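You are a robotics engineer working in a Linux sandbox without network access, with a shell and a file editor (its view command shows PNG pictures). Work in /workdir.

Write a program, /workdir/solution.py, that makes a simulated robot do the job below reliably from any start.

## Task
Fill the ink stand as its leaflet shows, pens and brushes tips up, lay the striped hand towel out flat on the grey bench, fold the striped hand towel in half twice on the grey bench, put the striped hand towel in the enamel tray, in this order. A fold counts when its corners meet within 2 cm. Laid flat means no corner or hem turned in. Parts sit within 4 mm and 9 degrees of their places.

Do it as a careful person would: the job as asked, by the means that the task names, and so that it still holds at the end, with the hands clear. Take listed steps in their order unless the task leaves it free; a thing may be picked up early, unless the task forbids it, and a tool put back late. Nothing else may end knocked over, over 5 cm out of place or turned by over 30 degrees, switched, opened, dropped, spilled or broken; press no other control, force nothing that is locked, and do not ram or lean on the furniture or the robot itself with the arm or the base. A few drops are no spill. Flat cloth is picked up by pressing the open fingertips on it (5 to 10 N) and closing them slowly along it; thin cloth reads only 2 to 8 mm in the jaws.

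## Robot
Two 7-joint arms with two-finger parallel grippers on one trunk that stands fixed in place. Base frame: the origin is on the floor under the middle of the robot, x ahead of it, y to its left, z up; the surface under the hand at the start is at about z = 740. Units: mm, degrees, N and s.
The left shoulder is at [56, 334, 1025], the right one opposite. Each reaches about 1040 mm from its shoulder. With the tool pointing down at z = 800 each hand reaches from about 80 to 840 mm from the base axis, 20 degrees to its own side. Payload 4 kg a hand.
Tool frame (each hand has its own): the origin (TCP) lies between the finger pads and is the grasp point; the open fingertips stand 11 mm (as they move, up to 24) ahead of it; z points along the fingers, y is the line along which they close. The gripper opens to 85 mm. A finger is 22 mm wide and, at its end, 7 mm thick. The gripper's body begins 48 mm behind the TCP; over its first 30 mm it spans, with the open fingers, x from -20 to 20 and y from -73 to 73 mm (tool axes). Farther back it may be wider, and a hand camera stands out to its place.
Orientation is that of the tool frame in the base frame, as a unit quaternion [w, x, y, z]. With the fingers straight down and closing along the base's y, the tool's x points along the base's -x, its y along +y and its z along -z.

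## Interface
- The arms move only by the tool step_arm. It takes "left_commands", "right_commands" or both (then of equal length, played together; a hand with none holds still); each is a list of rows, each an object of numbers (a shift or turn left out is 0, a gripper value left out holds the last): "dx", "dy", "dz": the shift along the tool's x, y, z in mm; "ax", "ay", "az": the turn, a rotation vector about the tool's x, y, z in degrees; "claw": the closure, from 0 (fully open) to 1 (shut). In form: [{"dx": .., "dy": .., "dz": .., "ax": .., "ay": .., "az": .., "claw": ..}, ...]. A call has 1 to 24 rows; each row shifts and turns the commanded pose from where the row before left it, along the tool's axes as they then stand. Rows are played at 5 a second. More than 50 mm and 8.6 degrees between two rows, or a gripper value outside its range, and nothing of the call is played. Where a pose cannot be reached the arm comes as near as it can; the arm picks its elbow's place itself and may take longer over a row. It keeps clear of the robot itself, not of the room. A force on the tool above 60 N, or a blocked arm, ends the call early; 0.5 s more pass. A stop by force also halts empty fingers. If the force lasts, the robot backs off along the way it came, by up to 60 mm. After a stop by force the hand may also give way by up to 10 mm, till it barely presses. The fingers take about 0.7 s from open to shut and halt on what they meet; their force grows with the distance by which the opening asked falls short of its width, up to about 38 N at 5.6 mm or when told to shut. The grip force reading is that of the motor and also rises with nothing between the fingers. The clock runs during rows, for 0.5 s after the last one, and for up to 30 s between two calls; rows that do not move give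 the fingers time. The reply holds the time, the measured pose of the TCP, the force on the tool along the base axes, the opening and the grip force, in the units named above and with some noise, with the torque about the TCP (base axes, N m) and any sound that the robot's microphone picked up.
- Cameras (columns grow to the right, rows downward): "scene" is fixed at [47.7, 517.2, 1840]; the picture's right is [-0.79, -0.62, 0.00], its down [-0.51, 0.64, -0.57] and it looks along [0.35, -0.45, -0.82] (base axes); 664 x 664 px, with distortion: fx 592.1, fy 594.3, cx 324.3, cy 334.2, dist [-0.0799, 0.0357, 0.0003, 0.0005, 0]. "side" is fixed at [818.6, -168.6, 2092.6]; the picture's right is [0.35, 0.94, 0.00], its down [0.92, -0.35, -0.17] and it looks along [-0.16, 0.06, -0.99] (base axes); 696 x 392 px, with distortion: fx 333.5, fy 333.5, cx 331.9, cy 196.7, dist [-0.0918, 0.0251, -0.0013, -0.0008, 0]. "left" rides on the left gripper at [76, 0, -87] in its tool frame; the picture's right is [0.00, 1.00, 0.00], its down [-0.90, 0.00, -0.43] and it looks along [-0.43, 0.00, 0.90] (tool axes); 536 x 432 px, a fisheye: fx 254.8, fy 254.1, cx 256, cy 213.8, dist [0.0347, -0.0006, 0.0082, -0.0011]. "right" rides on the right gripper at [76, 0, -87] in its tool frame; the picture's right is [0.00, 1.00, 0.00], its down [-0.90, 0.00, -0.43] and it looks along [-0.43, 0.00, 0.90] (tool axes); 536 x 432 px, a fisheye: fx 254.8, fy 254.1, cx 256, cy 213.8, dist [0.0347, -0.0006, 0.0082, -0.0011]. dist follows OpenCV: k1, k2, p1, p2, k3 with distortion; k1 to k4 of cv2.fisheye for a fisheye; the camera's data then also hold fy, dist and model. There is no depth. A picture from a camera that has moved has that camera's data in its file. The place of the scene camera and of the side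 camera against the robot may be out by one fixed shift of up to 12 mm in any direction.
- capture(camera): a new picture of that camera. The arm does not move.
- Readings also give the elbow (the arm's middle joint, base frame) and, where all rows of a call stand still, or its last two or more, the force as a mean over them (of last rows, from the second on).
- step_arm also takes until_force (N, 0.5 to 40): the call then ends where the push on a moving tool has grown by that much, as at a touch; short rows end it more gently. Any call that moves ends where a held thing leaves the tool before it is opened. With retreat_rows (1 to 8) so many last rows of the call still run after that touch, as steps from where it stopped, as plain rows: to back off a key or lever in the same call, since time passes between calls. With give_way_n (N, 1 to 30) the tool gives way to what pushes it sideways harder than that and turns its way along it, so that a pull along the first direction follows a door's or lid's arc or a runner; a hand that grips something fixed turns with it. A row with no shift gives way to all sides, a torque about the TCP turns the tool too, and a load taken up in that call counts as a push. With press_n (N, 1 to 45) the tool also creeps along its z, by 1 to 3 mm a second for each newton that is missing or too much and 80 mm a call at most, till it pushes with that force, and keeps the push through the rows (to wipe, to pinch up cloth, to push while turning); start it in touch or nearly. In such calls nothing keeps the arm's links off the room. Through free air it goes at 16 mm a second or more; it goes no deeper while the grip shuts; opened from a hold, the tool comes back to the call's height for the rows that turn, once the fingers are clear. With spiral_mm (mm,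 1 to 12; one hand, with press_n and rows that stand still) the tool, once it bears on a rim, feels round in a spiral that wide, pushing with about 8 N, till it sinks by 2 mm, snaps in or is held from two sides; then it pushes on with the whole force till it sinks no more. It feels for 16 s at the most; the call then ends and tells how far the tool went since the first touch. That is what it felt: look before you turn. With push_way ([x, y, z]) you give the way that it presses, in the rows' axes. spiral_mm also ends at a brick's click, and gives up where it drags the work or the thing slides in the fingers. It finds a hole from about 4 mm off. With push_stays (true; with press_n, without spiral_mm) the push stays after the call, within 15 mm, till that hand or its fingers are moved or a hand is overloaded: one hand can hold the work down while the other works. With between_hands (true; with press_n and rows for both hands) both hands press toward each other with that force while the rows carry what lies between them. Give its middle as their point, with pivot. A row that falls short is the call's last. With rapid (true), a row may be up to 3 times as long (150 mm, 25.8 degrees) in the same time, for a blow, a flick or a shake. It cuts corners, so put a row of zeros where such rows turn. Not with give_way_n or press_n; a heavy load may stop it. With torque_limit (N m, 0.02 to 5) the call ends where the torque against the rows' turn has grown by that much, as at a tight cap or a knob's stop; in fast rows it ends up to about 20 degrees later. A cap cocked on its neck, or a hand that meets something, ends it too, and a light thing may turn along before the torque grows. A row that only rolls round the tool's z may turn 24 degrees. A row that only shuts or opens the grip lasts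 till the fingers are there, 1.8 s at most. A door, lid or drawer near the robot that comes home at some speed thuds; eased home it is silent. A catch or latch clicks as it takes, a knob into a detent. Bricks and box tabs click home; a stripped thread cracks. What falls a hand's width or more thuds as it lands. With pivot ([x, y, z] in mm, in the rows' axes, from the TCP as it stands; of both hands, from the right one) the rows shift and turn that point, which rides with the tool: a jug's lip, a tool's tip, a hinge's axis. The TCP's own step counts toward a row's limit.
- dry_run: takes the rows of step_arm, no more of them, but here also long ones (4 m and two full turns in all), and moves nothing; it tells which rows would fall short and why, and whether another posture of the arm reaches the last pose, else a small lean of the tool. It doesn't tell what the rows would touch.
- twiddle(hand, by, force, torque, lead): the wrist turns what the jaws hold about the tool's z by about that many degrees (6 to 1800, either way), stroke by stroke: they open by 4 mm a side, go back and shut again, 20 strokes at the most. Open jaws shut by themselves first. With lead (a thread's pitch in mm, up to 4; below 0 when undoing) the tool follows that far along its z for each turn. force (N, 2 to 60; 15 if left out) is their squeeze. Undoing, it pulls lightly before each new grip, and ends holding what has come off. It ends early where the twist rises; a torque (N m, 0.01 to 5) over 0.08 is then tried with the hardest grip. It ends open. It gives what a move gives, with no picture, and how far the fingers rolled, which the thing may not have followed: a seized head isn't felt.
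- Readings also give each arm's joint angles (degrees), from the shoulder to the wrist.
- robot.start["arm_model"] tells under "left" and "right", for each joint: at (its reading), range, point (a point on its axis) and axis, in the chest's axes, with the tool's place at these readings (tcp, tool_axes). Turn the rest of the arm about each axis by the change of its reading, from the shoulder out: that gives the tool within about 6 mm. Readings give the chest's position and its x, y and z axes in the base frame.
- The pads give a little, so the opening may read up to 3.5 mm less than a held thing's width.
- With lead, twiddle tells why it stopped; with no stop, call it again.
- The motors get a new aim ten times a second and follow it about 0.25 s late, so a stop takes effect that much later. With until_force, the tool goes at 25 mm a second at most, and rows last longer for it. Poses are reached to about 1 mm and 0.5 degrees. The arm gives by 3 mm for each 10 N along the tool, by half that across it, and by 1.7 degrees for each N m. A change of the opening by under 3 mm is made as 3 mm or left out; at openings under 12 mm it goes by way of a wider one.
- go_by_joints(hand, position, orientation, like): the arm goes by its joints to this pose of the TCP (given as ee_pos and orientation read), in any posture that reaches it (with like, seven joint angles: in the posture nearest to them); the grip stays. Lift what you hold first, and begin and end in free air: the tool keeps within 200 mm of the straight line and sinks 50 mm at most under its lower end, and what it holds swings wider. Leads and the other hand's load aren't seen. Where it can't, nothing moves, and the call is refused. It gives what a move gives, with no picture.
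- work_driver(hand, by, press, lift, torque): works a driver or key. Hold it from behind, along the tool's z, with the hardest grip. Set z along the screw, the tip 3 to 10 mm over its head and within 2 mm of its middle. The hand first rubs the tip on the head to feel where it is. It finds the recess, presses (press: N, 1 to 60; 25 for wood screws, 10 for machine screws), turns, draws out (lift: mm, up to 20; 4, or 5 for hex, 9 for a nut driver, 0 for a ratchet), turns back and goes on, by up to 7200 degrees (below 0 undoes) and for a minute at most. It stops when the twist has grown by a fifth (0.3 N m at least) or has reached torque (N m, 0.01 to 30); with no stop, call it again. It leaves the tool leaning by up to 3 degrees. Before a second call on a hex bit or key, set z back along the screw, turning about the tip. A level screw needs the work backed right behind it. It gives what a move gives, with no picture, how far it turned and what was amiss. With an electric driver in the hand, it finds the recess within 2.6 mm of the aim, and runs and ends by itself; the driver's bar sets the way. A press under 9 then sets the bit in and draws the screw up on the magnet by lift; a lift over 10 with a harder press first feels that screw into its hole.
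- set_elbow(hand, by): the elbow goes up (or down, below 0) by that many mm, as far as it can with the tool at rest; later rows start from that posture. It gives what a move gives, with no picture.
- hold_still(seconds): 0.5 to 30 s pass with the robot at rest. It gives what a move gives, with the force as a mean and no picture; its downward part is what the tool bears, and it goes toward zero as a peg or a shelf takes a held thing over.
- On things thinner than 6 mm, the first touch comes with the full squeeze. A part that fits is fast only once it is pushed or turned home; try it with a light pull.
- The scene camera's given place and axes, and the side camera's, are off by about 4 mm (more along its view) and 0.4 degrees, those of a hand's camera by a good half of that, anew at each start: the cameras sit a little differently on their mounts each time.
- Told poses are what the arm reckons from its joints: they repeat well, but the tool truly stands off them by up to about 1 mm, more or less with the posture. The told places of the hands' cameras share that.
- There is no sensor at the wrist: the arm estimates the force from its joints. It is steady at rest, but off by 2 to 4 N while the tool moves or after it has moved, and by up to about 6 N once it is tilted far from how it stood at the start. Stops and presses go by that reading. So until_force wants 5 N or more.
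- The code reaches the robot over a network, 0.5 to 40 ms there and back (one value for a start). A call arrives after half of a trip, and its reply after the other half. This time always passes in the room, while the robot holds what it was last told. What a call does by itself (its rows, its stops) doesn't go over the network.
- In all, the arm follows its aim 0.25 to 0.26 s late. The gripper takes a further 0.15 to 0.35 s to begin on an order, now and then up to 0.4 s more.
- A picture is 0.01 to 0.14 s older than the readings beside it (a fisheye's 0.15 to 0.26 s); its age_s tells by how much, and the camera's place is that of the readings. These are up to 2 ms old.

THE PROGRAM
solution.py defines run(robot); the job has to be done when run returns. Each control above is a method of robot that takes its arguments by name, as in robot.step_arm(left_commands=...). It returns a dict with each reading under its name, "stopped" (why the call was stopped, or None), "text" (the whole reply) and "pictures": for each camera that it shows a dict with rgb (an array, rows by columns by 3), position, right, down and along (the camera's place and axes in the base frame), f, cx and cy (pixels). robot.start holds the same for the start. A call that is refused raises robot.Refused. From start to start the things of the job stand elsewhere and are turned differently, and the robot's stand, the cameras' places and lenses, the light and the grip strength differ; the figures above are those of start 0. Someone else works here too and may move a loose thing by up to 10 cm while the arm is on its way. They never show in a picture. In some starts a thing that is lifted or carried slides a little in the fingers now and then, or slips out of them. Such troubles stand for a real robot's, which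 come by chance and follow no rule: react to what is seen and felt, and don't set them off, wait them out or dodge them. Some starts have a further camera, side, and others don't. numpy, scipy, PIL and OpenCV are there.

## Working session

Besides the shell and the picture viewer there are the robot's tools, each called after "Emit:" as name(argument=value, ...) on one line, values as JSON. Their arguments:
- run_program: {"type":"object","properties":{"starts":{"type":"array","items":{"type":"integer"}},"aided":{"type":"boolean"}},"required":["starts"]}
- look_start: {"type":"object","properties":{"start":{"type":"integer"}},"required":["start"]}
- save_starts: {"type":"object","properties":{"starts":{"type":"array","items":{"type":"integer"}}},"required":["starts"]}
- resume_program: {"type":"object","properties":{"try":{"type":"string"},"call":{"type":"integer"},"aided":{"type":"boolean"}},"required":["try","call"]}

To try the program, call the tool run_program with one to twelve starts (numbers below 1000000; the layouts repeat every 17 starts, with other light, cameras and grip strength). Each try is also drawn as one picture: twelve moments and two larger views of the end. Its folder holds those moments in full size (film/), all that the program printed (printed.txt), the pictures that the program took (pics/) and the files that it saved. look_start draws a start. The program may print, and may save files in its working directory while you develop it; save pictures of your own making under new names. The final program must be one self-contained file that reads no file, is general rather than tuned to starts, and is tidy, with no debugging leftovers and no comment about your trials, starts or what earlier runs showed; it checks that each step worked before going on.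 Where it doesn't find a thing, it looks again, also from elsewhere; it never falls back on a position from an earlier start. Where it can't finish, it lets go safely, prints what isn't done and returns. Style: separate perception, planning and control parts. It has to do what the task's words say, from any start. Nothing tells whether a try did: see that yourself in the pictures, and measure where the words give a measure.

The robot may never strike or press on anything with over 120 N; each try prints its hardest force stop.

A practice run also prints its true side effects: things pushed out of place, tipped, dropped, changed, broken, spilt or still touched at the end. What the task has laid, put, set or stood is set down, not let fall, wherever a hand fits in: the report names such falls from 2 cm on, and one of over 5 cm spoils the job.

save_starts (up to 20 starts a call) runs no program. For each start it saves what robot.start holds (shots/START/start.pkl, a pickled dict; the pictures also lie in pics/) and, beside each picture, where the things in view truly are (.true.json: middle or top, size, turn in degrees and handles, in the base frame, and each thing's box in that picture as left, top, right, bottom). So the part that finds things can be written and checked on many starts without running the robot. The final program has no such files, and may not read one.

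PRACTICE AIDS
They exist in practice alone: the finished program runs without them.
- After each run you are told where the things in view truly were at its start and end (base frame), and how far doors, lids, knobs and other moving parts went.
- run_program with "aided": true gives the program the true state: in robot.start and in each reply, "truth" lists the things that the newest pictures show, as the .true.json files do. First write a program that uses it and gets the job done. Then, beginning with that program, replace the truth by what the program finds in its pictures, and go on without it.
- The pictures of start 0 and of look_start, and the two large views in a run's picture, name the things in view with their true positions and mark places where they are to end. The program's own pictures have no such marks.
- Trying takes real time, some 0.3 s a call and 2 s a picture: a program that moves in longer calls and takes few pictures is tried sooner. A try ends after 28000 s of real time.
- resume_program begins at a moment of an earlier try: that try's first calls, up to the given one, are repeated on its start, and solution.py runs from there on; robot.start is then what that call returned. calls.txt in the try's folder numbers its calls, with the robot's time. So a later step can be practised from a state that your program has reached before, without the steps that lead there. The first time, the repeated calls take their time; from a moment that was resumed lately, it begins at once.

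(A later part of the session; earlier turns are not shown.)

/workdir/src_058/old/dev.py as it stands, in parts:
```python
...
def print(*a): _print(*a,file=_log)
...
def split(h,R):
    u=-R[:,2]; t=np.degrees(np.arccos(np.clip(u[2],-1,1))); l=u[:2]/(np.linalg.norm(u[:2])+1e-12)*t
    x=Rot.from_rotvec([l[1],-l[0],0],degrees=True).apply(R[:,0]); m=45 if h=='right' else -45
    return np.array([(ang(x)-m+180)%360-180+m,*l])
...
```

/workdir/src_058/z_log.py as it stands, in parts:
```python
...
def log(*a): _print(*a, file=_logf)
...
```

Emit:
run_program(starts=[12,29,46,63,80,97,114,15,66,83,100,117], aided=true)

```text
start 12: the program ran to its end; ended at 444 s after 174 calls; force stops 0; side effects: studio towel is still touched; picture: runs/060_start12/film.png
truly, at the start (base frame, mm): ink stand middle [623.0, -165.0, 753.0], turned -69.0 degrees; black ink bottle middle [591.0, 140.0, 776.0], turned 116.0 degrees; red ink bottle middle [540.0, 236.0, 776.0], turned -74.0 degrees; blue ink bottle middle [592.0, -7.0, 767.0], turned -11.0 degrees; rinsing pot middle [654.0, 29.0, 766.0], turned 82.0 degrees; green dip pen middle [400.0, 164.0, 764.0], turned 0.0 degrees; orange dip pen middle [314.0, 164.0, 764.0], turned 0.0 degrees; purple ink brush middle [443.0, 164.0, 764.0], turned 0.0 degrees; yellow ink brush middle [357.0, 164.0, 764.0], turned 0.0 degrees; striped hand towel middle [462.0, -104.0, 760.0], its own corners [[391.0, -171.0, 741.0], [400.0, -34.0, 741.0], [478.0, -16.0, 762.0], [503.0, -235.0, 742.0]], 33% lying open; grey bench top [636.0, -166.0, 740.0], turned -90.0 degrees; towel tray top [419.0, -461.0, 744.0], turned -103.0 degrees; pen board middle [446.0, 164.0, 749.0], turned -90.0 degrees; enamel tray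 middle [419.0, -461.0, 752.0], turned -103.0 degrees; ink stand leaflet middle [844.0, -142.0, 873.0], turned -94.0 degrees
truly, at the end (base frame, mm): ink stand middle [623.0, -165.0, 753.0], turned -69.0 degrees; black ink bottle middle [591.0, 140.0, 776.0], turned 116.0 degrees; red ink bottle middle [540.0, 236.0, 776.0], turned -74.0 degrees; blue ink bottle middle [592.0, -7.0, 767.0], turned -11.0 degrees; rinsing pot middle [654.0, 29.0, 766.0], turned 82.0 degrees; green dip pen middle [400.0, 164.0, 764.0], turned 0.0 degrees; orange dip pen middle [314.0, 164.0, 764.0], turned 0.0 degrees; purple ink brush middle [443.0, 164.0, 764.0], turned 0.0 degrees; yellow ink brush middle [357.0, 164.0, 764.0], turned 0.0 degrees; striped hand towel middle [349.0, -171.0, 745.0], its own corners [[286.0, -294.0, 748.0], [296.0, -307.0, 741.0], [255.0, -55.0, 741.0], [248.0, -74.0, 742.0]], 46% lying open; grey bench top [636.0, -166.0, 740.0], turned -90.0 degrees; towel tray top [419.0, -461.0, 744.0], turned -103.0 degrees; enamel tray middle [419.0, -461.0, 752.0], turned -103.0 degrees; pen board middle [446.0, 164.0, 749.0], turned -90.0 degrees; ink stand leaflet middle [844.0, -142.0, 873.0], turned -94.0 degrees

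start 29: the program ran to its end; ended at 441 s after 194 calls; force stops 0; side effects: studio towel is still touched; picture: runs/060_start29/film.png
truly, at the start (base frame, mm): ink stand middle [623.0, -165.0, 753.0], turned -69.0 degrees; black ink bottle middle [591.0, 140.0, 776.0], turned 116.0 degrees; red ink bottle middle [540.0, 236.0, 776.0], turned -74.0 degrees; blue ink bottle middle [592.0, -7.0, 767.0], turned -11.0 degrees; rinsing pot middle [654.0, 29.0, 766.0], turned 82.0 degrees; green dip pen middle [400.0, 164.0, 764.0], turned 0.0 degrees; orange dip pen middle [314.0, 164.0, 764.0], turned 0.0 degrees; purple ink brush middle [443.0, 164.0, 764.0], turned 0.0 degrees; yellow ink brush middle [357.0, 164.0, 764.0], turned 0.0 degrees; striped hand towel middle [462.0, -104.0, 760.0], its own corners [[391.0, -171.0, 741.0], [400.0, -34.0, 741.0], [478.0, -16.0, 762.0], [504.0, -235.0, 742.0]], 33% lying open; grey bench top [636.0, -166.0, 740.0], turned -90.0 degrees; towel tray top [420.0, -460.0, 744.0], turned -103.0 degrees; pen board middle [446.0, 164.0, 749.0], turned -90.0 degrees
truly, at the end (base frame, mm): ink stand middle [623.0, -165.0, 753.0], turned -69.0 degrees; black ink bottle middle [591.0, 140.0, 776.0], turned 116.0 degrees; red ink bottle middle [540.0, 236.0, 776.0], turned -74.0 degrees; blue ink bottle middle [592.0, -7.0, 767.0], turned -11.0 degrees; rinsing pot middle [654.0, 29.0, 766.0], turned 82.0 degrees; green dip pen middle [400.0, 164.0, 764.0], turned 0.0 degrees; orange dip pen middle [314.0, 164.0, 764.0], turned 0.0 degrees; purple ink brush middle [443.0, 164.0, 764.0], turned 0.0 degrees; yellow ink brush middle [357.0, 164.0, 764.0], turned 0.0 degrees; striped hand towel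 middle [369.0, -165.0, 745.0], its own corners [[308.0, -290.0, 743.0], [317.0, -298.0, 741.0], [266.0, -62.0, 741.0], [275.0, -63.0, 749.0]], 45% lying open; grey bench top [636.0, -166.0, 740.0], turned -90.0 degrees; towel tray top [420.0, -460.0, 744.0], turned -103.0 degrees; pen board middle [446.0, 164.0, 749.0], turned -90.0 degrees; enamel tray middle [420.0, -460.0, 752.0], turned -103.0 degrees; ink stand leaflet middle [844.0, -142.0, 873.0], turned -94.0 degrees

start 46: the program ran to its end; ended at 442 s after 199 calls; force stops 0; side effects: studio towel is still touched; picture: runs/060_start46/film.png
truly, at the start (base frame, mm): ink stand middle [623.0, -165.0, 753.0], turned -69.0 degrees; black ink bottle middle [591.0, 140.0, 776.0], turned 116.0 degrees; red ink bottle middle [540.0, 236.0, 776.0], turned -74.0 degrees; blue ink bottle middle [592.0, -7.0, 767.0], turned -11.0 degrees; rinsing pot middle [654.0, 29.0, 766.0], turned 82.0 degrees; green dip pen middle [400.0, 164.0, 764.0], turned 0.0 degrees; orange dip pen middle [314.0, 164.0, 764.0], turned 0.0 degrees; purple ink brush middle [443.0, 164.0, 764.0], turned 0.0 degrees; yellow ink brush middle [357.0, 164.0, 764.0], turned 0.0 degrees; striped hand towel middle [462.0, -104.0, 760.0], its own corners [[391.0, -171.0, 741.0], [400.0, -34.0, 741.0], [478.0, -16.0, 762.0], [503.0, -235.0, 742.0]], 33% lying open; grey bench top [636.0, -166.0, 740.0], turned -90.0 degrees; towel tray top [419.0, -461.0, 744.0], turned -103.0 degrees; pen board middle [446.0, 164.0, 749.0], turned -90.0 degrees; ink stand leaflet middle [844.0, -142.0, 873.0], turned -94.0 degrees; enamel tray middle [419.0, -461.0, 752.0], turned -103.0 degrees
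truly, at the end (base frame, mm): ink stand middle [623.0, -165.0, 753.0], turned -69.0 degrees; black ink bottle middle [591.0, 140.0, 776.0], turned 116.0 degrees; red ink bottle middle [540.0, 236.0, 776.0], turned -74.0 degrees; blue ink bottle middle [592.0, -7.0, 767.0], turned -11.0 degrees; rinsing pot middle [654.0, 29.0, 766.0], turned 82.0 degrees; green dip pen middle [400.0, 164.0, 764.0], turned 0.0 degrees; orange dip pen middle [314.0, 164.0, 764.0], turned 0.0 degrees; purple ink brush middle [443.0, 164.0, 764.0], turned 0.0 degrees; yellow ink brush middle [357.0, 164.0, 764.0], turned 0.0 degrees; striped hand towel middle [247.0, -146.0, 866.0], its own corners [[283.0, -267.0, 787.0], [309.0, -244.0, 785.0], [199.0, -30.0, 780.0], [199.0, -32.0, 787.0]], 11% lying open; grey bench top [636.0, -166.0, 740.0], turned -90.0 degrees; towel tray top [419.0, -461.0, 744.0], turned -103.0 degrees; enamel tray middle [419.0, -461.0, 752.0], turned -103.0 degrees; pen board middle [446.0, 164.0, 749.0], turned -90.0 degrees

start 63: the program ran to its end; ended at 419 s after 195 calls; force stops 0; side effects: none; picture: runs/060_start63/film.png
truly, at the start (base frame, mm): ink stand middle [623.0, -165.0, 753.0], turned -69.0 degrees; black ink bottle middle [591.0, 140.0, 776.0], turned 116.0 degrees; red ink bottle middle [540.0, 236.0, 776.0], turned -74.0 degrees; blue ink bottle middle [592.0, -7.0, 767.0], turned -11.0 degrees; rinsing pot middle [654.0, 29.0, 766.0], turned 82.0 degrees; green dip pen middle [400.0, 164.0, 764.0], turned 0.0 degrees; orange dip pen middle [314.0, 164.0, 764.0], turned 0.0 degrees; purple ink brush middle [443.0, 164.0, 764.0], turned 0.0 degrees; yellow ink brush middle [357.0, 164.0, 764.0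], turned 0.0 degrees; striped hand towel middle [462.0, -104.0, 760.0], its own corners [[391.0, -171.0, 741.0], [400.0, -34.0, 741.0], [478.0, -16.0, 762.0], [504.0, -235.0, 742.0]], 33% lying open; grey bench top [636.0, -166.0, 740.0], turned -90.0 degrees; towel tray top [420.0, -460.0, 744.0], turned -103.0 degrees; pen board middle [446.0, 164.0, 749.0], turned -90.0 degrees; enamel tray middle [420.0, -460.0, 752.0], turned -103.0 degrees; ink stand leaflet middle [844.0, -142.0, 873.0], turned -94.0 degrees
truly, at the end (base frame, mm): ink stand middle [623.0, -165.0, 753.0], turned -69.0 degrees; black ink bottle middle [591.0, 140.0, 776.0], turned 116.0 degrees; red ink bottle middle [540.0, 236.0, 776.0], turned -74.0 degrees; blue ink bottle middle [592.0, -7.0, 767.0], turned -11.0 degrees; rinsing pot middle [654.0, 29.0, 766.0], turned 82.0 degrees; green dip pen middle [400.0, 164.0, 764.0], turned 0.0 degrees; orange dip pen middle [314.0, 164.0, 764.0], turned 0.0 degrees; purple ink brush middle [443.0, 164.0, 764.0], turned 0.0 degrees; yellow ink brush middle [357.0, 164.0, 764.0], turned 0.0 degrees; striped hand towel middle [365.0, -165.0, 744.0], its own corners [[298.0, -284.0, 748.0], [302.0, -289.0, 741.0], [270.0, -55.0, 741.0], [270.0, -62.0, 744.0]], 45% lying open; grey bench top [636.0, -166.0, 740.0], turned -90.0 degrees; towel tray top [420.0, -460.0, 744.0], turned -103.0 degrees; pen board middle [446.0, 164.0, 749.0], turned -90.0 degrees; enamel tray middle [420.0, -460.0, 752.0], turned -103.0 degrees; ink stand leaflet middle [844.0, -142.0, 873.0], turned -94.0 degrees

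start 80: the program ran to its end; ended at 400 s after 189 calls; force stops 0; side effects: none; picture: runs/060_start80/film.png
truly, at the start (base frame, mm): ink stand middle [623.0, -165.0, 753.0], turned -69.0 degrees; black ink bottle middle [591.0, 140.0, 776.0], turned 116.0 degrees; red ink bottle middle [540.0, 236.0, 776.0], turned -74.0 degrees; blue ink bottle middle [592.0, -7.0, 767.0], turned -11.0 degrees; rinsing pot middle [654.0, 29.0, 766.0], turned 82.0 degrees; green dip pen middle [400.0, 164.0, 764.0], turned 0.0 degrees; orange dip pen middle [314.0, 164.0, 764.0], turned 0.0 degrees; purple ink brush middle [443.0, 164.0, 764.0], turned 0.0 degrees; yellow ink brush middle [357.0, 164.0, 764.0], turned 0.0 degrees; striped hand towel middle [462.0, -104.0, 760.0], its own corners [[391.0, -171.0, 741.0], [400.0, -34.0, 741.0], [478.0, -16.0, 762.0], [503.0, -235.0, 742.0]], 33% lying open; grey bench top [636.0, -166.0, 740.0], turned -90.0 degrees; towel tray top [419.0, -461.0, 744.0], turned -103.0 degrees; pen board middle [446.0, 164.0, 749.0], turned -90.0 degrees; enamel tray middle [419.0, -461.0, 752.0], turned -103.0 degrees; ink stand leaflet middle [844.0, -142.0, 873.0], turned -94.0 degrees
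truly, at the end (base frame, mm): ink stand middle [623.0, -165.0, 753.0], turned -69.0 degrees; black ink bottle middle [591.0, 140.0, 776.0], turned 116.0 degrees; red ink bottle middle [540.0, 236.0, 776.0], turned -74.0 degrees; blue ink bottle middle [592.0, -7.0, 767.0], turned -11.0 degrees; rinsing pot middle [654.0, 29.0, 766.0], turned 82.0 degrees; green dip pen middle [400.0, 164.0, 764.0], turned 0.0 degrees; orange dip pen middle [314.0, 164.0, 764.0], turned 0.0 degrees; purple ink brush middle [443.0, 164.0, 764.0], turned 0.0 degrees; yellow ink brush middle [357.0, 164.0, 764.0], turned 0.0 degrees; striped hand towel middle [374.0, -158.0, 745.0], its own corners [[277.0, -258.0, 741.0], [309.0, -279.0, 741.0], [285.0, -57.0, 741.0], [286.0, -47.0, 743.0]], 46% lying open; grey bench top [636.0, -166.0, 740.0], turned -90.0 degrees; towel tray top [419.0, -461.0, 744.0], turned -103.0 degrees; pen board middle [446.0, 164.0, 749.0], turned -90.0 degrees; enamel tray middle [419.0, -461.0, 752.0], turned -103.0 degrees; ink stand leaflet middle [844.0, -142.0, 873.0], turned -94.0 degrees

start 97: the program ran to its end; ended at 450 s after 184 calls; force stops 0; side effects: studio towel is still touched; picture: runs/060_start97/film.png
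truly, at the start (base frame, mm): ink stand middle [623.0, -165.0, 753.0], turned -69.0 degrees; black ink bottle middle [591.0, 140.0, 776.0], turned 116.0 degrees; red ink bottle middle [540.0, 236.0, 776.0], turned -74.0 degrees; blue ink bottle middle [592.0, -7.0, 767.0], turned -11.0 degrees; rinsing pot middle [654.0, 29.0, 766.0], turned 82.0 degrees; green dip pen middle [400.0, 164.0, 764.0], turned 0.0 degrees; orange dip pen middle [314.0, 164.0, 764.0], turned 0.0 degrees; purple ink brush middle [443.0, 164.0, 764.0], turned 0.0 degrees; yellow ink brush middle [357.0, 164.0, 764.0], turned 0.0 degrees; striped hand towel middle [462.0, -104.0, 760.0], its own corners [[391.0, -171.0, 741.0], [400.0, -34.0, 741.0], [478.0, -16.0, 762.0], [504.0, -235.0, 742.0]], 33% lying open; grey bench top [636.0, -166.0, 740.0], turned -90.0 degrees; towel tray top [420.0, -460.0, 744.0], turned -103.0 degrees; pen board middle [446.0, 164.0, 749.0], turned -90.0 degrees; enamel tray middle [420.0, -460.0, 752.0], turned -103.0 degrees; ink stand leaflet middle [844.0, -142.0, 873.0], turned -94.0 degrees
truly, at the end (base frame, mm): ink stand middle [623.0, -165.0, 753.0], turned -69.0 degrees; black ink bottle middle [591.0, 140.0, 776.0], turned 116.0 degrees; red ink bottle middle [540.0, 236.0, 776.0], turned -74.0 degrees; blue ink bottle middle [592.0, -7.0, 767.0], turned -11.0 degrees; rinsing pot middle [654.0, 29.0, 766.0], turned 82.0 degrees; green dip pen middle [400.0, 164.0, 764.0], turned 0.0 degrees; orange dip pen middle [314.0, 164.0, 764.0], turned 0.0 degrees; purple ink brush middle [443.0, 164.0, 764.0], turned 0.0 degrees; yellow ink brush middle [357.0, 164.0, 764.0], turned 0.0 degrees; striped hand towel middle [360.0, -147.0, 746.0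], its own corners [[262.0, -91.0, 742.0], [264.0, -90.0, 741.0], [294.0, -269.0, 747.0], [291.0, -259.0, 746.0]], 37% lying open; grey bench top [636.0, -166.0, 740.0], turned -90.0 degrees; towel tray top [420.0, -460.0, 744.0], turned -103.0 degrees; pen board middle [446.0, 164.0, 749.0], turned -90.0 degrees; enamel tray middle [420.0, -460.0, 752.0], turned -103.0 degrees; ink stand leaflet middle [844.0, -142.0, 873.0], turned -94.0 degrees

start 114: the program ran to its end; ended at 443 s after 216 calls; force stops 0; side effects: none; picture: runs/060_start114/film.png
truly, at the start (base frame, mm): ink stand middle [623.0, -165.0, 753.0], turned -69.0 degrees; black ink bottle middle [591.0, 140.0, 776.0], turned 116.0 degrees; red ink bottle middle [540.0, 236.0, 776.0], turned -74.0 degrees; blue ink bottle middle [592.0, -7.0, 767.0], turned -11.0 degrees; rinsing pot middle [654.0, 29.0, 766.0], turned 82.0 degrees; green dip pen middle [400.0, 164.0, 764.0], turned 0.0 degrees; orange dip pen middle [314.0, 164.0, 764.0], turned 0.0 degrees; purple ink brush middle [443.0, 164.0, 764.0], turned 0.0 degrees; yellow ink brush middle [357.0, 164.0, 764.0], turned 0.0 degrees; striped hand towel middle [462.0, -104.0, 760.0], its own corners [[391.0, -171.0, 741.0], [400.0, -34.0, 741.0], [478.0, -16.0, 762.0], [504.0, -235.0, 742.0]], 33% lying open; grey bench top [636.0, -166.0, 740.0], turned -90.0 degrees; towel tray top [420.0, -460.0, 744.0], turned -103.0 degrees; pen board middle [446.0, 164.0, 749.0], turned -90.0 degrees; enamel tray middle [420.0, -460.0, 752.0], turned -103.0 degrees; ink stand leaflet middle [844.0, -142.0, 873.0], turned -94.0 degrees
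truly, at the end (base frame, mm): ink stand middle [623.0, -165.0, 753.0], turned -69.0 degrees; black ink bottle middle [591.0, 140.0, 776.0], turned 116.0 degrees; red ink bottle middle [540.0, 236.0, 776.0], turned -74.0 degrees; blue ink bottle middle [592.0, -7.0, 767.0], turned -11.0 degrees; rinsing pot middle [654.0, 29.0, 766.0], turned 82.0 degrees; green dip pen middle [400.0, 164.0, 764.0], turned 0.0 degrees; orange dip pen middle [314.0, 164.0, 764.0], turned 0.0 degrees; purple ink brush middle [443.0, 164.0, 764.0], turned 0.0 degrees; yellow ink brush middle [357.0, 164.0, 764.0], turned 0.0 degrees; striped hand towel middle [392.0, -140.0, 742.0], its own corners [[266.0, 37.0, 752.0], [272.0, -308.0, 741.0], [518.0, -318.0, 741.0], [519.0, 35.0, 741.0]], 99% lying open; grey bench top [636.0, -166.0, 740.0], turned -90.0 degrees; towel tray top [420.0, -461.0, 744.0], turned -103.0 degrees; enamel tray middle [420.0, -461.0, 752.0], turned -103.0 degrees; ink stand leaflet middle [844.0, -142.0, 873.0], turned -94.0 degrees; pen board middle [446.0, 164.0, 749.0], turned -90.0 degrees

start 15: the program ran to its end; ended at 440 s after 187 calls; force stops 0; side effects: studio towel is still touched; picture: runs/060_start15/film.png
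truly, at the start (base frame, mm): ink stand middle [677.0, -92.0, 753.0], turned -103.0 degrees; black ink bottle middle [648.0, 216.0, 776.0], turned -166.0 degrees; red ink bottle middle [654.0, 301.0, 776.0], turned 132.0 degrees; blue ink bottle middle [670.0, 128.0, 767.0], turned 129.0 degrees; rinsing pot middle [595.0, 82.0, 766.0], turned 118.0 degrees; green dip pen middle [452.0, 270.0, 764.0], turned -1.0 degrees; orange dip pen middle [366.0, 270.0, 764.0], turned -1.0 degrees; purple ink brush middle [495.0, 269.0, 764.0], turned -1.0 degrees; yellow ink brush middle [409.0, 270.0, 764.0], turned -1.0 degrees; striped hand towel middle [549.0, -81.0, 761.0], its own corners [[499.0, -171.0, 743.0], [492.0, -28.0, 741.0], [521.0, -72.0, 787.0], [620.0, -167.0, 778.0]], 26% lying open; grey bench top [686.0, -66.0, 740.0], turned -90.0 degrees; towel tray top [484.0, -349.0, 744.0], turned -89.0 degrees; pen board middle [498.0, 269.0, 749.0], turned -91.0 degrees; enamel tray middle [484.0, -349.0, 752.0], turned -89.0 degrees
truly, at the end (base frame, mm): ink stand middle [677.0, -92.0, 753.0], turned -103.0 degrees; black ink bottle middle [648.0, 216.0, 776.0], turned -166.0 degrees; red ink bottle middle [654.0, 301.0, 776.0], turned 132.0 degrees; blue ink bottle middle [670.0, 128.0, 767.0], turned 129.0 degrees; rinsing pot middle [607.0, 81.0, 766.0], turned 117.0 degrees; green dip pen middle [452.0, 270.0, 764.0], turned -1.0 degrees; orange dip pen middle [366.0, 270.0, 764.0], turned -1.0 degrees; purple ink brush middle [495.0, 269.0, 764.0], turned -1.0 degrees; yellow ink brush middle [409.0, 270.0, 764.0], turned -1.0 degrees; striped hand towel middle [411.0, -74.0, 745.0], its own corners [[318.0, 6.0, 748.0], [318.0, 8.0, 741.0],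 [352.0, -202.0, 741.0], [346.0, -192.0, 741.0]], 41% lying open; grey bench top [686.0, -66.0, 740.0], turned -90.0 degrees; towel tray top [484.0, -349.0, 744.0], turned -89.0 degrees; pen board middle [498.0, 269.0, 749.0], turned -91.0 degrees; enamel tray middle [484.0, -349.0, 752.0], turned -89.0 degrees; ink stand leaflet middle [911.0, -45.0, 873.0], turned -101.0 degrees

start 66: the program ran to its end; ended at 441 s after 210 calls; force stops 0; side effects: studio towel is still touched; picture: runs/060_start66/film.png
truly, at the start (base frame, mm): ink stand middle [677.0, -92.0, 753.0], turned -103.0 degrees; black ink bottle middle [648.0, 216.0, 776.0], turned -166.0 degrees; red ink bottle middle [654.0, 301.0, 776.0], turned 132.0 degrees; blue ink bottle middle [670.0, 128.0, 767.0], turned 129.0 degrees; rinsing pot middle [595.0, 82.0, 766.0], turned 118.0 degrees; green dip pen middle [452.0, 270.0, 764.0], turned -1.0 degrees; orange dip pen middle [366.0, 270.0, 764.0], turned -1.0 degrees; purple ink brush middle [495.0, 269.0, 764.0], turned -1.0 degrees; yellow ink brush middle [409.0, 270.0, 764.0], turned -1.0 degrees; striped hand towel middle [549.0, -81.0, 761.0], its own corners [[499.0, -171.0, 743.0], [492.0, -28.0, 741.0], [521.0, -72.0, 787.0], [620.0, -167.0, 778.0]], 26% lying open; grey bench top [686.0, -66.0, 740.0], turned -90.0 degrees; towel tray top [484.0, -349.0, 744.0], turned -89.0 degrees; pen board middle [498.0, 269.0, 749.0], turned -91.0 degrees
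truly, at the end (base frame, mm): ink stand middle [677.0, -92.0, 753.0], turned -103.0 degrees; black ink bottle middle [648.0, 216.0, 776.0], turned -166.0 degrees; red ink bottle middle [654.0, 301.0, 776.0], turned 132.0 degrees; blue ink bottle middle [670.0, 128.0, 767.0], turned 129.0 degrees; rinsing pot middle [612.0, 81.0, 766.0], turned 118.0 degrees; green dip pen middle [452.0, 270.0, 764.0], turned -1.0 degrees; orange dip pen middle [366.0, 270.0, 764.0], turned -1.0 degrees; purple ink brush middle [495.0, 269.0, 764.0], turned -1.0 degrees; yellow ink brush middle [409.0, 270.0, 764.0], turned -1.0 degrees; striped hand towel middle [410.0, -47.0, 746.0], its own corners [[330.0, -145.0, 748.0], [336.0, -154.0, 741.0], [324.0, 56.0, 741.0], [324.0, 44.0, 746.0]], 39% lying open; grey bench top [686.0, -66.0, 740.0], turned -90.0 degrees; towel tray top [484.0, -349.0, 744.0], turned -89.0 degrees; enamel tray middle [484.0, -349.0, 752.0], turned -89.0 degrees; pen board middle [498.0, 269.0, 749.0], turned -91.0 degrees; ink stand leaflet middle [911.0, -45.0, 873.0], turned -101.0 degrees

start 83: the program ran to its end; ended at 400 s after 191 calls; force stops 0; side effects: none; picture: runs/060_start83/film.png
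truly, at the start (base frame, mm): ink stand middle [677.0, -92.0, 753.0], turned -103.0 degrees; black ink bottle middle [648.0, 216.0, 776.0], turned -166.0 degrees; red ink bottle middle [654.0, 301.0, 776.0], turned 132.0 degrees; blue ink bottle middle [670.0, 128.0, 767.0], turned 129.0 degrees; rinsing pot middle [595.0, 82.0, 766.0], turned 118.0 degrees; green dip pen middle [452.0, 270.0, 764.0], turned -1.0 degrees; orange dip pen middle [366.0, 270.0, 764.0], turned -1.0 degrees; purple ink brush middle [495.0, 269.0, 764.0], turned -1.0 degrees; yellow ink brush middle [409.0, 270.0, 764.0], turned -1.0 degrees; striped hand towel middle [549.0, -81.0, 761.0], its own corners [[499.0, -171.0, 743.0], [492.0, -28.0, 741.0], [521.0, -72.0, 787.0], [620.0, -167.0, 778.0]], 26% lying open; grey bench top [686.0, -66.0, 740.0], turned -90.0 degrees; towel tray top [484.0, -349.0, 744.0], turned -89.0 degrees; pen board middle [498.0, 269.0, 749.0], turned -91.0 degrees; enamel tray middle [484.0, -349.0, 752.0], turned -89.0 degrees
truly, at the end (base frame, mm): ink stand middle [677.0, -92.0, 753.0], turned -103.0 degrees; black ink bottle middle [648.0, 216.0, 776.0], turned -166.0 degrees; red ink bottle middle [654.0, 301.0, 776.0], turned 132.0 degrees; blue ink bottle middle [670.0, 128.0, 767.0], turned 129.0 degrees; rinsing pot middle [614.0, 81.0, 766.0], turned 115.0 degrees; green dip pen middle [452.0, 270.0, 764.0], turned -1.0 degrees; orange dip pen middle [366.0, 270.0, 764.0], turned -1.0 degrees; purple ink brush middle [495.0, 269.0, 764.0], turned -1.0 degrees; yellow ink brush middle [409.0, 270.0, 764.0], turned -1.0 degrees; striped hand towel middle [433.0, -55.0, 744.0], its own corners [[311.0, 26.0, 742.0], [317.0, 26.0, 741.0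], [398.0, -189.0, 741.0], [391.0, -184.0, 743.0]], 46% lying open; grey bench top [686.0, -66.0, 740.0], turned -90.0 degrees; towel tray top [484.0, -349.0, 744.0], turned -89.0 degrees; pen board middle [498.0, 269.0, 749.0], turned -91.0 degrees; enamel tray middle [484.0, -349.0, 752.0], turned -89.0 degrees; ink stand leaflet middle [911.0, -45.0, 873.0], turned -101.0 degrees

start 100: the program ran to its end; ended at 440 s after 178 calls; force stops 0; side effects: studio towel is still touched; picture: runs/060_start100/film.png
truly, at the start (base frame, mm): ink stand middle [677.0, -92.0, 753.0], turned -103.0 degrees; black ink bottle middle [648.0, 216.0, 776.0], turned -166.0 degrees; red ink bottle middle [654.0, 301.0, 776.0], turned 132.0 degrees; blue ink bottle middle [670.0, 128.0, 767.0], turned 129.0 degrees; rinsing pot middle [595.0, 82.0, 766.0], turned 118.0 degrees; green dip pen middle [452.0, 270.0, 764.0], turned -1.0 degrees; orange dip pen middle [366.0, 270.0, 764.0], turned -1.0 degrees; purple ink brush middle [495.0, 269.0, 764.0], turned -1.0 degrees; yellow ink brush middle [409.0, 270.0, 764.0], turned -1.0 degrees; striped hand towel middle [549.0, -81.0, 761.0], its own corners [[499.0, -171.0, 743.0], [492.0, -28.0, 741.0], [521.0, -72.0, 787.0], [620.0, -167.0, 778.0]], 26% lying open; grey bench top [686.0, -66.0, 740.0], turned -90.0 degrees; towel tray top [484.0, -349.0, 744.0], turned -89.0 degrees; pen board middle [498.0, 269.0, 749.0], turned -91.0 degrees; enamel tray middle [484.0, -349.0, 752.0], turned -89.0 degrees
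truly, at the end (base frame, mm): ink stand middle [677.0, -92.0, 753.0], turned -103.0 degrees; black ink bottle middle [648.0, 216.0, 776.0], turned -166.0 degrees; red ink bottle middle [654.0, 301.0, 776.0], turned 132.0 degrees; blue ink bottle middle [670.0, 128.0, 767.0], turned 129.0 degrees; rinsing pot middle [612.0, 82.0, 766.0], turned 116.0 degrees; green dip pen middle [452.0, 270.0, 764.0], turned -1.0 degrees; orange dip pen middle [366.0, 270.0, 764.0], turned -1.0 degrees; purple ink brush middle [495.0, 269.0, 764.0], turned -1.0 degrees; yellow ink brush middle [409.0, 270.0, 764.0], turned -1.0 degrees; striped hand towel middle [419.0, -50.0, 747.0], its own corners [[308.0, 48.0, 741.0], [338.0, 51.0, 741.0], [375.0, -163.0, 741.0], [353.0, -142.0, 741.0]], 43% lying open; grey bench top [686.0, -66.0, 740.0], turned -90.0 degrees; towel tray top [484.0, -349.0, 744.0], turned -89.0 degrees; enamel tray middle [484.0, -349.0, 752.0], turned -89.0 degrees; pen board middle [498.0, 269.0, 749.0], turned -91.0 degrees; ink stand leaflet middle [911.0, -45.0, 873.0], turned -101.0 degrees

start 117: the program ran to its end; ended at 440 s after 205 calls; force stops 0; side effects: studio towel is still touched; picture: runs/060_start117/film.png
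truly, at the start (base frame, mm): ink stand middle [677.0, -92.0, 753.0], turned -103.0 degrees; black ink bottle middle [648.0, 216.0, 776.0], turned -166.0 degrees; red ink bottle middle [654.0, 301.0, 776.0], turned 132.0 degrees; blue ink bottle middle [670.0, 127.0, 767.0], turned 129.0 degrees; rinsing pot middle [595.0, 82.0, 766.0], turned 118.0 degrees; green dip pen middle [452.0, 269.0, 764.0], turned -1.0 degrees; orange dip pen middle [366.0, 270.0, 764.0], turned -1.0 degrees; purple ink brush middle [495.0, 269.0, 764.0], turned -1.0 degrees; yellow ink brush middle [409.0, 270.0, 764.0], turned -1.0 degrees; striped hand towel middle [549.0, -81.0, 761.0], its own corners [[499.0, -172.0, 743.0], [492.0, -29.0, 741.0], [521.0, -72.0, 787.0], [620.0, -167.0, 778.0]], 26% lying open; grey bench top [686.0, -66.0, 740.0], turned -90.0 degrees; towel tray top [484.0, -349.0, 744.0], turned -89.0 degrees; pen board middle [498.0, 269.0, 749.0], turned -91.0 degrees; enamel tray middle [484.0, -349.0, 752.0], turned -89.0 degrees
truly, at the end (base frame, mm): ink stand middle [677.0, -92.0, 753.0], turned -103.0 degrees; black ink bottle middle [658.0, 218.0, 776.0], turned -164.0 degrees; red ink bottle middle [662.0, 303.0, 776.0], turned 133.0 degrees; blue ink bottle middle [670.0, 127.0, 767.0], turned 129.0 degrees; rinsing pot middle [595.0, 82.0, 766.0], turned 118.0 degrees; green dip pen middle [462.0, 267.0, 764.0], turned 1.0 degrees; orange dip pen middle [376.0, 265.0, 764.0], turned 1.0 degrees; purple ink brush middle [505.0, 267.0, 764.0], turned 1.0 degrees; yellow ink brush middle [419.0, 266.0, 764.0], turned 1.0 degrees; striped hand towel middle [449.0, -34.0, 742.0], its own corners [[313.0, -204.0, 741.0], [331.0, 146.0, 741.0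], [585.0, 139.0, 743.0], [557.0, -201.0, 754.0]], 99% lying open; grey bench top [686.0, -66.0, 740.0], turned -90.0 degrees; towel tray top [484.0, -349.0, 744.0], turned -89.0 degrees; pen board middle [508.0, 268.0, 749.0], turned -89.0 degrees; enamel tray middle [484.0, -349.0, 752.0], turned -89.0 degrees; ink stand leaflet middle [911.0, -45.0, 873.0], turned -101.0 degrees; scenery board middle [846.0, 274.0, 566.0], turned -90.0 degrees
```

```bash
cd /workdir; for d in runs/060_*; do echo "== $d"; grep -a '^\* T \|^\* [A-Z][A-Z]' $d/log.txt | cut -c3-110; done
```

```text
== runs/060_start100
FLAT
T 0 C t233 out -22 len 252 257 r top -0 low 5 w 50.4/3.6 | up top 33 low 17 w 2.4/3.6
T 1 D t254 out -26 len 243 257 up top 26 low 3 w 1.9/3.1
T 2 E t278 out -32 len 229 250 up top 44 low 37 w 2.4/5.5
T 3 F t293 out -28 len 224 232 up top 59 low 53 w 2.9/3.6
T 4 H t313 out -28 len 224 223 STOP | up top 33 low 0 w 2.9/3.1
T 5 A t333 out -31 len 213 223 up top 12 low 8 w 2.4/6.0
T 6 B t381 out -29 len 222 230 up top 29 low 33 w 88.0/88.0
LIMIT
== runs/060_start114
LIMIT
== runs/060_start117
LIMIT
== runs/060_start12
FLAT
T 0 F t247 out 1 len 256 256 up top 37 low 36 w 3.2/3.2
T 1 H t268 out -4 len 240 254 up top 38 low 26 w 2.4/3.2
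T 2 A t287 out -3 len 223 230 up top 7 low -2 w 2.4/5.6
T 3 B t306 out -3 len 232 238 up top 36 low 28 w 6.0/2.8
T 4 C t340 out -5 len 235 254 r top -4 low -2 w 50.0/3.6 | up top 51 low 40 w 4.0/3.2
T 5 D t360 out -4 len 212 235 up top 23 low 22 w 3.2/5.6
T 6 E t429 out -3 len 217 235 up top 60 low 52 w 65.6/57.2
LIMIT
== runs/060_start15
FLAT
T 0 B t217 out -0 len 254 256 up top 37 low 34 w 5.9/2.5
T 1 C t240 out 0 len 251 255 r top -0 low -0 w 50.5/4.7 | up top 42 low 29 w 2.8/4.0
T 2 D t262 out -2 len 237 248 STOP | STOP | up top 36 low 38 w 4.3/2.5
T 3 E t280 out -2 len 225 230 up top 49 low 49 w 11.2/10.5
T 4 F t299 out -3 len 242 248 up top 36 low 31 w 2.5/4.3
T 5 H t319 out -1 len 222 229 up top 18 low 15 w 5.9/4.3
T 6 A t338 out -5 len 222 232 up top 36 low 40 w 4.7/4.3
T 7 B t387 out -4 len 231 239 up top 32 low 32 w 88.0/88.0
LIMIT
== runs/060_start29
FLAT
T 0 B t240 out 1 len 256 257 up top 37 low 39 w 2.9/6.1
T 1 C t272 out -0 len 255 255 r top -0 low -1 w 49.6/3.2 | up top 44 low 39 w 2.9/3.2
T 2 D t295 out 2 len 228 230 up top 22 low 21 w 2.9/2.6
T 3 E t323 out 2 len 239 244 up top 66 low 59 w 4.8/9.3
T 4 F t346 out -3 len 245 256 up top 45 low 43 w 5.1/3.8
T 5 H t366 out 3 len 220 233 up top 21 low 25 w 2.6/1.9
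T 6 A t387 out 1 len 222 235 up top 30 low 21 w 3.5/2.9
T 7 B t408 out -3 len 227 248 up top 43 low 41 w 3.2/2.9
T 8 C t436 out 1 len 213 221 r top -5 low -5 w 49.9/3.5 | up top 11 low 9 w 3.2/3.5
LIMIT
== runs/060_start46
FLAT
LIMIT
== runs/060_start63
FLAT
T 0 A t241 out 1 len 257 258 up top 31 low 29 w 2.3/6.1
T 1 B t261 out -1 len 252 256 up top 43 low 40 w 10.5/2.3
T 2 C t295 out 0 len 231 233 r top -17 low -16 w 50.0/6.1 | up top 7 low 8 w 6.3/6.1
T 3 D t314 out 0 len 241 243 up top 41 low 35 w 2.3/5.7
T 4 E t336 out -3 len 221 230 up top 41 low 29 w 2.3/3.6
T 5 F t355 out -2 len 211 217 up top 19 low 14 w 9.7/3.1
T 6 H t375 out -2 len 214 221 up top 41 low 39 w 6.7/3.1
T 7 A t394 out -2 len 221 229 up top 18 low 15 w 2.3/2.3
T 8 B t413 out -0 len 221 231 up top 25 low 20 w 4.4/7.6
== runs/060_start66
FLAT
T 0 D t378 out 3 len 256 257 up top 34 low 31 w 4.4/4.0
T 1 E t406 out 0 len 249 252 up top 79 low 70 w 4.0/5.1
T 2 F t422 out 3 len 217 227 up top 4 low 7 w 5.1/3.6
LIMIT
== runs/060_start80
FLAT
T 0 D t224 out -13 len 256 259 up top 36 low 36 w 6.0/2.8
T 1 E t255 out -20 len 253 257 up top 80 low 73 w 3.5/6.8
T 2 F t272 out -5 len 211 222 up top 14 low 12 w 3.2/4.0
T 3 H t292 out -11 len 214 222 up top 37 low 32 w 9.5/3.5
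T 4 A t311 out -23 len 209 223 up top 26 low -8 w 3.2/3.2
T 5 B t330 out -3 len 212 235 up top 25 low 22 w 2.8/2.8
T 6 C t351 out -15 len 210 232 r top -17 low -14 w 50.0/3.2 | up top 9 low 7 w 9.5/3.2
T 7 D t373 out -25 len 220 248 up top 37 low 31 w 2.5/2.8
T 8 E t392 out -6 len 221 240 up top 46 low 45 w 4.5/4.0
== runs/060_start83
FLAT
T 0 H t228 out 1 len 254 259 up top 37 low 31 w 2.3/3.9
T 1 A t248 out 0 len 244 254 up top 36 low 35 w 12.1/5.1
T 2 B t265 out -2 len 230 240 STOP | up top 24 low 22 w 3.9/4.7
T 3 C t285 out -1 len 230 239 r top -9 low -8 w 49.9/3.9 | up top 37 low 28 w 3.9/3.9
T 4 D t305 out 0 len 234 253 STOP | STOP | up top 37 low 36 w 2.7/3.1
T 5 E t329 out -4 len 204 207 STOP | up top 28 low 37 w 5.1/7.0
T 6 F t344 out 1 len 209 202 up top 43 low 33 w 4.3/4.7
T 7 H t362 out -3 len 214 214 up top 16 low 5 w 3.5/11.3
T 8 A t393 out -1 len 214 219 up top 17 low 11 w 3.5/3.5
== runs/060_start97
FLAT
T 0 H t298 out 2 len 253 255 up top 48 low 40 w 5.2/4.4
T 1 A t317 out 1 len 247 254 up top 42 low 44 w 10.4/4.4
T 2 B t337 out 1 len 227 234 up top 22 low 23 w 6.0/5.2
T 3 C t363 out -0 len 228 236 r top -11 low -11 w 50.0/6.4 | up top 24 low 22 w 10.4/6.4
T 4 D t383 out -1 len 228 238 up top 29 low 24 w 8.4/4.8
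LIMIT
```

```bash
cd /workdir; cat > k22.py <<'E'
import glob,re
for f in sorted(glob.glob('runs/060_*/log.txt')):
    L=[l.rstrip() for l in open(f,errors='ignore')]; out=[]
    for i,l in enumerate(L):
        if l.startswith('* T '):
            ls=[k for k in L[max(0,i-12):i] if re.match(r'  #\d+ t\d+ L',k)]
            g=lambda k: '%s/%s'%re.search(r'w([0-9.]+) g(\d+)',k).groups()
            z=lambda k: float(re.search(r'([0-9.]+)\s*\] w',k).group(1))
            out.append('%s %s z%+.0f>%s'%(l.split()[3],g(ls[-2]),z(ls[-2])-764,g(ls[-1])))
    if out: print(f[14:-8],' | '.join(out))
E
python k22.py; grep -a -B14 "T 0 " runs/060_start63/log.txt | cut -c1-120;  grep -a -A12 "T 5 " runs/060_start12/log.txt | cut -c1-160 | tail -5; grep -a -B9 "T 6 " runs/060_start12/log.txt | cut -c1-190
```

```text
100 C 6.8/8 z+2>2.4/26 | D 7.6/9 z+2>1.9/26 | E 2.9/26 z+2>2.4/26 | F 3.6/26 z+2>2.9/27 | H 7.6/5 z+3>2.9/25 | A 2.9/10 z+1>2.4/10 | B 88.0/0 z-39>88.0/0
12 F 3.6/43 z+3>3.2/43 | H 6.0/7 z+3>2.4/43 | A 6.4/8 z+2>2.4/43 | B 6.8/8 z+3>6.0/5 | C 4.4/13 z+3>4.0/12 | D 3.6/43 z+2>3.2/43 | E 74.8/10 z-32>65.6/16
15 B 5.9/16 z+2>5.9/16 | C 7.1/18 z+3>2.8/10 | D 4.3/21 z+2>4.3/20 | E 11.2/20 z+2>11.2/19 | F 2.5/21 z+2>2.5/21 | H 8.7/16 z+3>5.9/10 | A 6.8/7 z+2>4.7/4 | B 88.0/0 z-38>88.0/0
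29 B 2.9/40 z+2>2.9/40 | C 4.5/4 z+2>2.9/40 | D 6.1/4 z+2>2.9/40 | E 4.8/40 z+2>4.8/40 | F 7.7/18 z+2>5.1/8 | H 4.8/6 z+3>2.6/40 | A 6.1/6 z+2>3.5/40 | B 3.2/40 z+2>3.2/40 | C 5.8/4 z+2>3.2/40
63 A 6.7/4 z+3>2.3/31 | B 10.7/32 z+3>10.5/31 | C 6.3/6 z+3>6.3/6 | D 2.3/32 z+3>2.3/32 | E 6.7/6 z+3>2.3/32 | F 10.1/30 z+3>9.7/28 | H 8.8/13 z+4>6.7/6 | A 6.7/5 z+3>2.3/32 | B 4.8/21 z+3>4.4/19
66 D 7.2/6 z+3>4.4/31 | E 6.8/6 z+3>4.0/31 | F 5.1/20 z+2>5.1/20
80 D 6.5/7 z+2>6.0/4 | E 6.0/10 z+2>3.5/31 | F 3.2/12 z+3>3.2/11 | H 9.5/29 z+3>9.5/30 | A 6.0/5 z+2>3.2/32 | B 3.2/14 z+2>2.8/12 | C 10.8/32 z+2>9.5/29 | D 4.5/4 z+2>2.5/32 | E 10.8/32 z+3>4.5/10
83 H 5.9/4 z+3>2.3/22 | A 12.1/22 z+3>12.1/21 | B 4.3/21 z+2>3.9/21 | C 3.9/22 z+3>3.9/22 | D 6.2/12 z+3>2.7/4 | E 6.6/12 z+2>5.1/8 | F 4.7/22 z+3>4.3/22 | H 4.3/13 z+4>3.5/22 | A 4.7/5 z+3>3.5/2
97 H 7.6/36 z+4>5.2/26 | A 10.8/37 z+3>10.4/36 | B 6.4/14 z+3>6.0/12 | C 10.4/37 z+3>10.4/36 | D 8.8/36 z+3>8.4/35
  #106 t218 L 13 [ 381.6  488.7 1078.9] w22.5 g0 F [-1.  -0.4  1.1]  
  #107 t222 R 15 [ 291.9 -145.9  987.7] w85.3 g0 F [ 1.7  0.  -0.4]  
  #109 cap right look_down<look_down wall 650
* #109 t223 fold seen area 0.50 [ 360.5 -144. ] 0.0 261.0 181.0 96.7 meet [257 258   5   3 255 260] y [-272 -275  -17  -
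  #110 t225 R 7 [ 438.4 -144.6  798.9] w50.4 g0 F [-0.4 -1.8  0.7]  
  #111 t230 L 18 [ 282.3 -145.2  799. ] w50.4 g0 F [ 0.8 -1.9  1.9]  
  #112 t232 L 1 [ 281.8 -144.9  768.6] w50.4 g0 F [-1.4 -1.   0.8] {'until_force': 10.0} 
  #112 t232 R 1 [ 438.6 -144.3  769.5] w50.4 g0 F [ 0.4 -1.3  1. ] {'until_force': 10.0} 
  #113 t233 L 4 [ 282.1 -146.6  763.3] w51.7 g3 F [-1.5  2.7 14.8] {'press_n': 15.0} 
  #113 t233 R 4 [ 438.1 -143.7  762.5] w51.2 g2 F [ 0.4  0.  14.8] {'press_n': 15.0} 
  #114 t240 L 7 [ 283.5 -148.4  766.8] w6.7 g4 F [ 0.2  0.3 15.4] {'press_n': 15.0} 
  #114 t240 R 7 [ 439.1 -142.9  765.9] w6.3 g7 F [ 0.3 -1.3 14.9] {'press_n': 15.0} 
  #115 t241 L 1 [ 282.2 -145.6  768.9] w2.3 g31 F [ 0.8 -0.9  0.1]  
  #115 t241 R 1 [ 437.3 -144.9  770.1] w6.1 g5 F [-0.3 -1.  -1.6]  
* T 0 A t241 out 1 len 257 258 up top 31 low 29 w 2.3/6.1
  #166 t367 R 2 [ 418.  -108.9  809.1] w53.6 g0 F [-0.8 -0.6 -1.7]  
  #167 t368 L 2 [ 277.2 -179.1  793.4] w76.4 g0 F [ 2.   0.  -1.4]  
  #167 t368 R 2 [ 434.2 -179.8  795.6] w76.8 g0 F [ 1.3 -1.6 -0.3]  
  #168 t370 L 1 [ 277.1 -179.3  768.8] w76.4 g0 F [ 2.6 -1.  -2.5] {'until_force': 10.0} 
  #168 t370 R 1 [ 433.9 -179.3  769.8] w76.8 g0 F [ 0.9 -1.   0.6] {'until_force': 10.0} 
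  #167 t368 R 2 [ 434.2 -179.8  795.6] w76.8 g0 F [ 1.3 -1.6 -0.3]  
  #168 t370 L 1 [ 277.1 -179.3  768.8] w76.4 g0 F [ 2.6 -1.  -2.5] {'until_force': 10.0} 
  #168 t370 R 1 [ 433.9 -179.3  769.8] w76.8 g0 F [ 0.9 -1.   0.6] {'until_force': 10.0} 
  #169 t372 L 4 [ 276.9 -181.1  755.9] w78.0 g7 F [ 1.7  0.6 14.4] {'press_n': 15.0} 
  #169 t372 R 4 [ 433.7 -178.7  755.3] w77.2 g6 F [ 0.3 -2.3 15.3] {'press_n': 15.0} 
  #170 t428 L 12 [ 277.9 -182.7  731.8] w74.8 g10 F [ 1.6  0.3 14.6] {'press_n': 15.0} 
  #170 t428 R 12 [ 431.1 -178.2  737.6] w72.0 g12 F [ 0.6 -1.9 15. ] {'press_n': 15.0} 
  #171 t430 L 1 [ 277.2 -182.2  742. ] w65.6 g16 F [ 0.7  1.3 13.5]  
  #171 t430 R 1 [ 431.  -178.8  750.3] w57.2 g14 F [ 0.7 -1.1 15.5]  
* T 6 E t429 out -3 len 217 235 up top 60 low 52 w 65.6/57.2
```

```bash
cd /workdir; for s in 29 62 63 46 32 66; do echo == $s; n=$(grep -a "fold plan" runs/058_start$s/log.txt | sed -n 2p | sed 's/\* #\([0-9]*\).*/\1/'); awk -v n=$n '/^  #/{k=substr($1,2)+0; if(k>n+2&&k<n+13&&($3=="L"||$3=="R"))print}' runs/058_start$s/log.txt | sed -e 's/\[[^]]*\]//g' -e 's/ F .*//' | awk '{printf "%s%s:%s/%s ", ($3=="L"?"| "$2" ":""),$3,$5,$6} END{print ""}'; done; grep -al "6.2\|3.3" runs/05[0-7]*/log.txt | head -3; ls runs | tail -32 | tr '\n' ' '
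```

```text
== 29
| t186 L:w50.6/g0 R:w50.6/g0 | t187 L:w51.2/g3 R:w51.2/g3 | t195 L:w4.8/g5 R:w5.1/g6 | t197 L:w3.2/g40 R:w4.8/g5 | t202 L:w3.2/g39 R:w4.8/g4 | t203 L:w3.2/g40 R:w4.8/g4 | t207 L:w3.2/g40 R:w4.8/g4 | t208 L:w22.1/g0 R:w21.8/g0 | t210 L:w22.1/g0 R:w21.8/g0 | t214 L:w22.1/g0 
== 62
| t343 L:w50.4/g0 R:w50.0/g0 | t345 L:w48.8/g3 R:w51.1/g2 | t358 L:w7.6/g8 R:w4.3/g24 | t359 L:w5.9/g5 R:w3.6/g24 | t364 L:w5.6/g3 R:w3.6/g24 | t365 L:w5.6/g4 R:w3.6/g24 | t369 L:w5.6/g4 R:w3.6/g24 | t370 L:w21.6/g0 R:w21.6/g0 | t372 L:w21.6/g0 R:w21.6/g0 | t376 L:w21.6/g0 
== 63
| t346 L:w50.4/g0 R:w50.0/g0 | t348 L:w51.7/g3 R:w51.2/g4 | t356 L:w5.7/g5 R:w3.6/g32 | t356 L:w5.2/g3 R:w3.1/g32 | t362 L:w3.6/g32 R:w3.6/g32 | t363 L:w3.6/g31 R:w3.6/g32 | t367 L:w4.0/g32 R:w3.6/g31 | t368 L:w22.1/g0 R:w22.5/g0 | t370 L:w22.1/g0 R:w22.5/g0 | t374 L:w21.6/g0 
== 46
| t243 L:w50.5/g0 R:w50.0/g0 | t245 L:w44.0/g0 R:w51.3/g4 | t252 L:w2.4/g22 R:w6.5/g9 | t253 L:w2.4/g22 R:w4.1/g22 | t259 L:w2.4/g22 R:w4.1/g22 | t259 L:w2.4/g22 R:w4.1/g22 | t264 L:w2.4/g22 R:w4.1/g22 | t265 L:w22.4/g0 R:w21.9/g0 | t267 L:w22.4/g0 R:w21.9/g0 | t271 L:w22.4/g0 
== 32
| t421 L:w50.4/g0 R:w50.1/g0 | t423 L:w50.7/g2 R:w51.2/g3 | t431 L:w4.8/g9 R:w5.3/g5 | t432 L:w2.8/g2 R:w2.5/g30 | t437 L:w2.5/g30 R:w2.0/g30 | t438 L:w2.5/g30 R:w2.0/g30 | t442 L:w2.5/g30 R:w2.0/g30 | t443 L:w22.4/g0 R:w22.1/g0 | t445 L:w22.4/g0 R:w22.1/g0 | t449 L:w22.4/g0 
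== 66
| t247 L:w50.4/g0 | t251 L:w50.4/g0 R:w50.4/g0 | t252 L:w51.7/g4 R:w51.7/g4 | t260 L:w6.5/g5 R:w5.1/g4 | t261 L:w2.5/g31 R:w3.2/g30 | t267 L:w2.5/g31 R:w2.9/g30 | t268 L:w2.5/g31 R:w2.9/g31 | t272 L:w2.5/g31 R:w2.9/g31 | t273 L:w22.4/g0 R:w22.0/g0 
runs/050_start59/log.txt
runs/051_start59/log.txt
runs/052_start59/log.txt
051_start59 052_start59 053_start59 054_start59 055_start59 056_start59 057_start59 058_start11 058_start12 058_start15 058_start28 058_start29 058_start32 058_start45 058_start46 058_start49 058_start62 058_start63 058_start66 059_start12 060_start100 060_start114 060_start117 060_start12 060_start15 060_start29 060_start46 060_start63 060_start66 060_start80 060_start83 060_start97 
```

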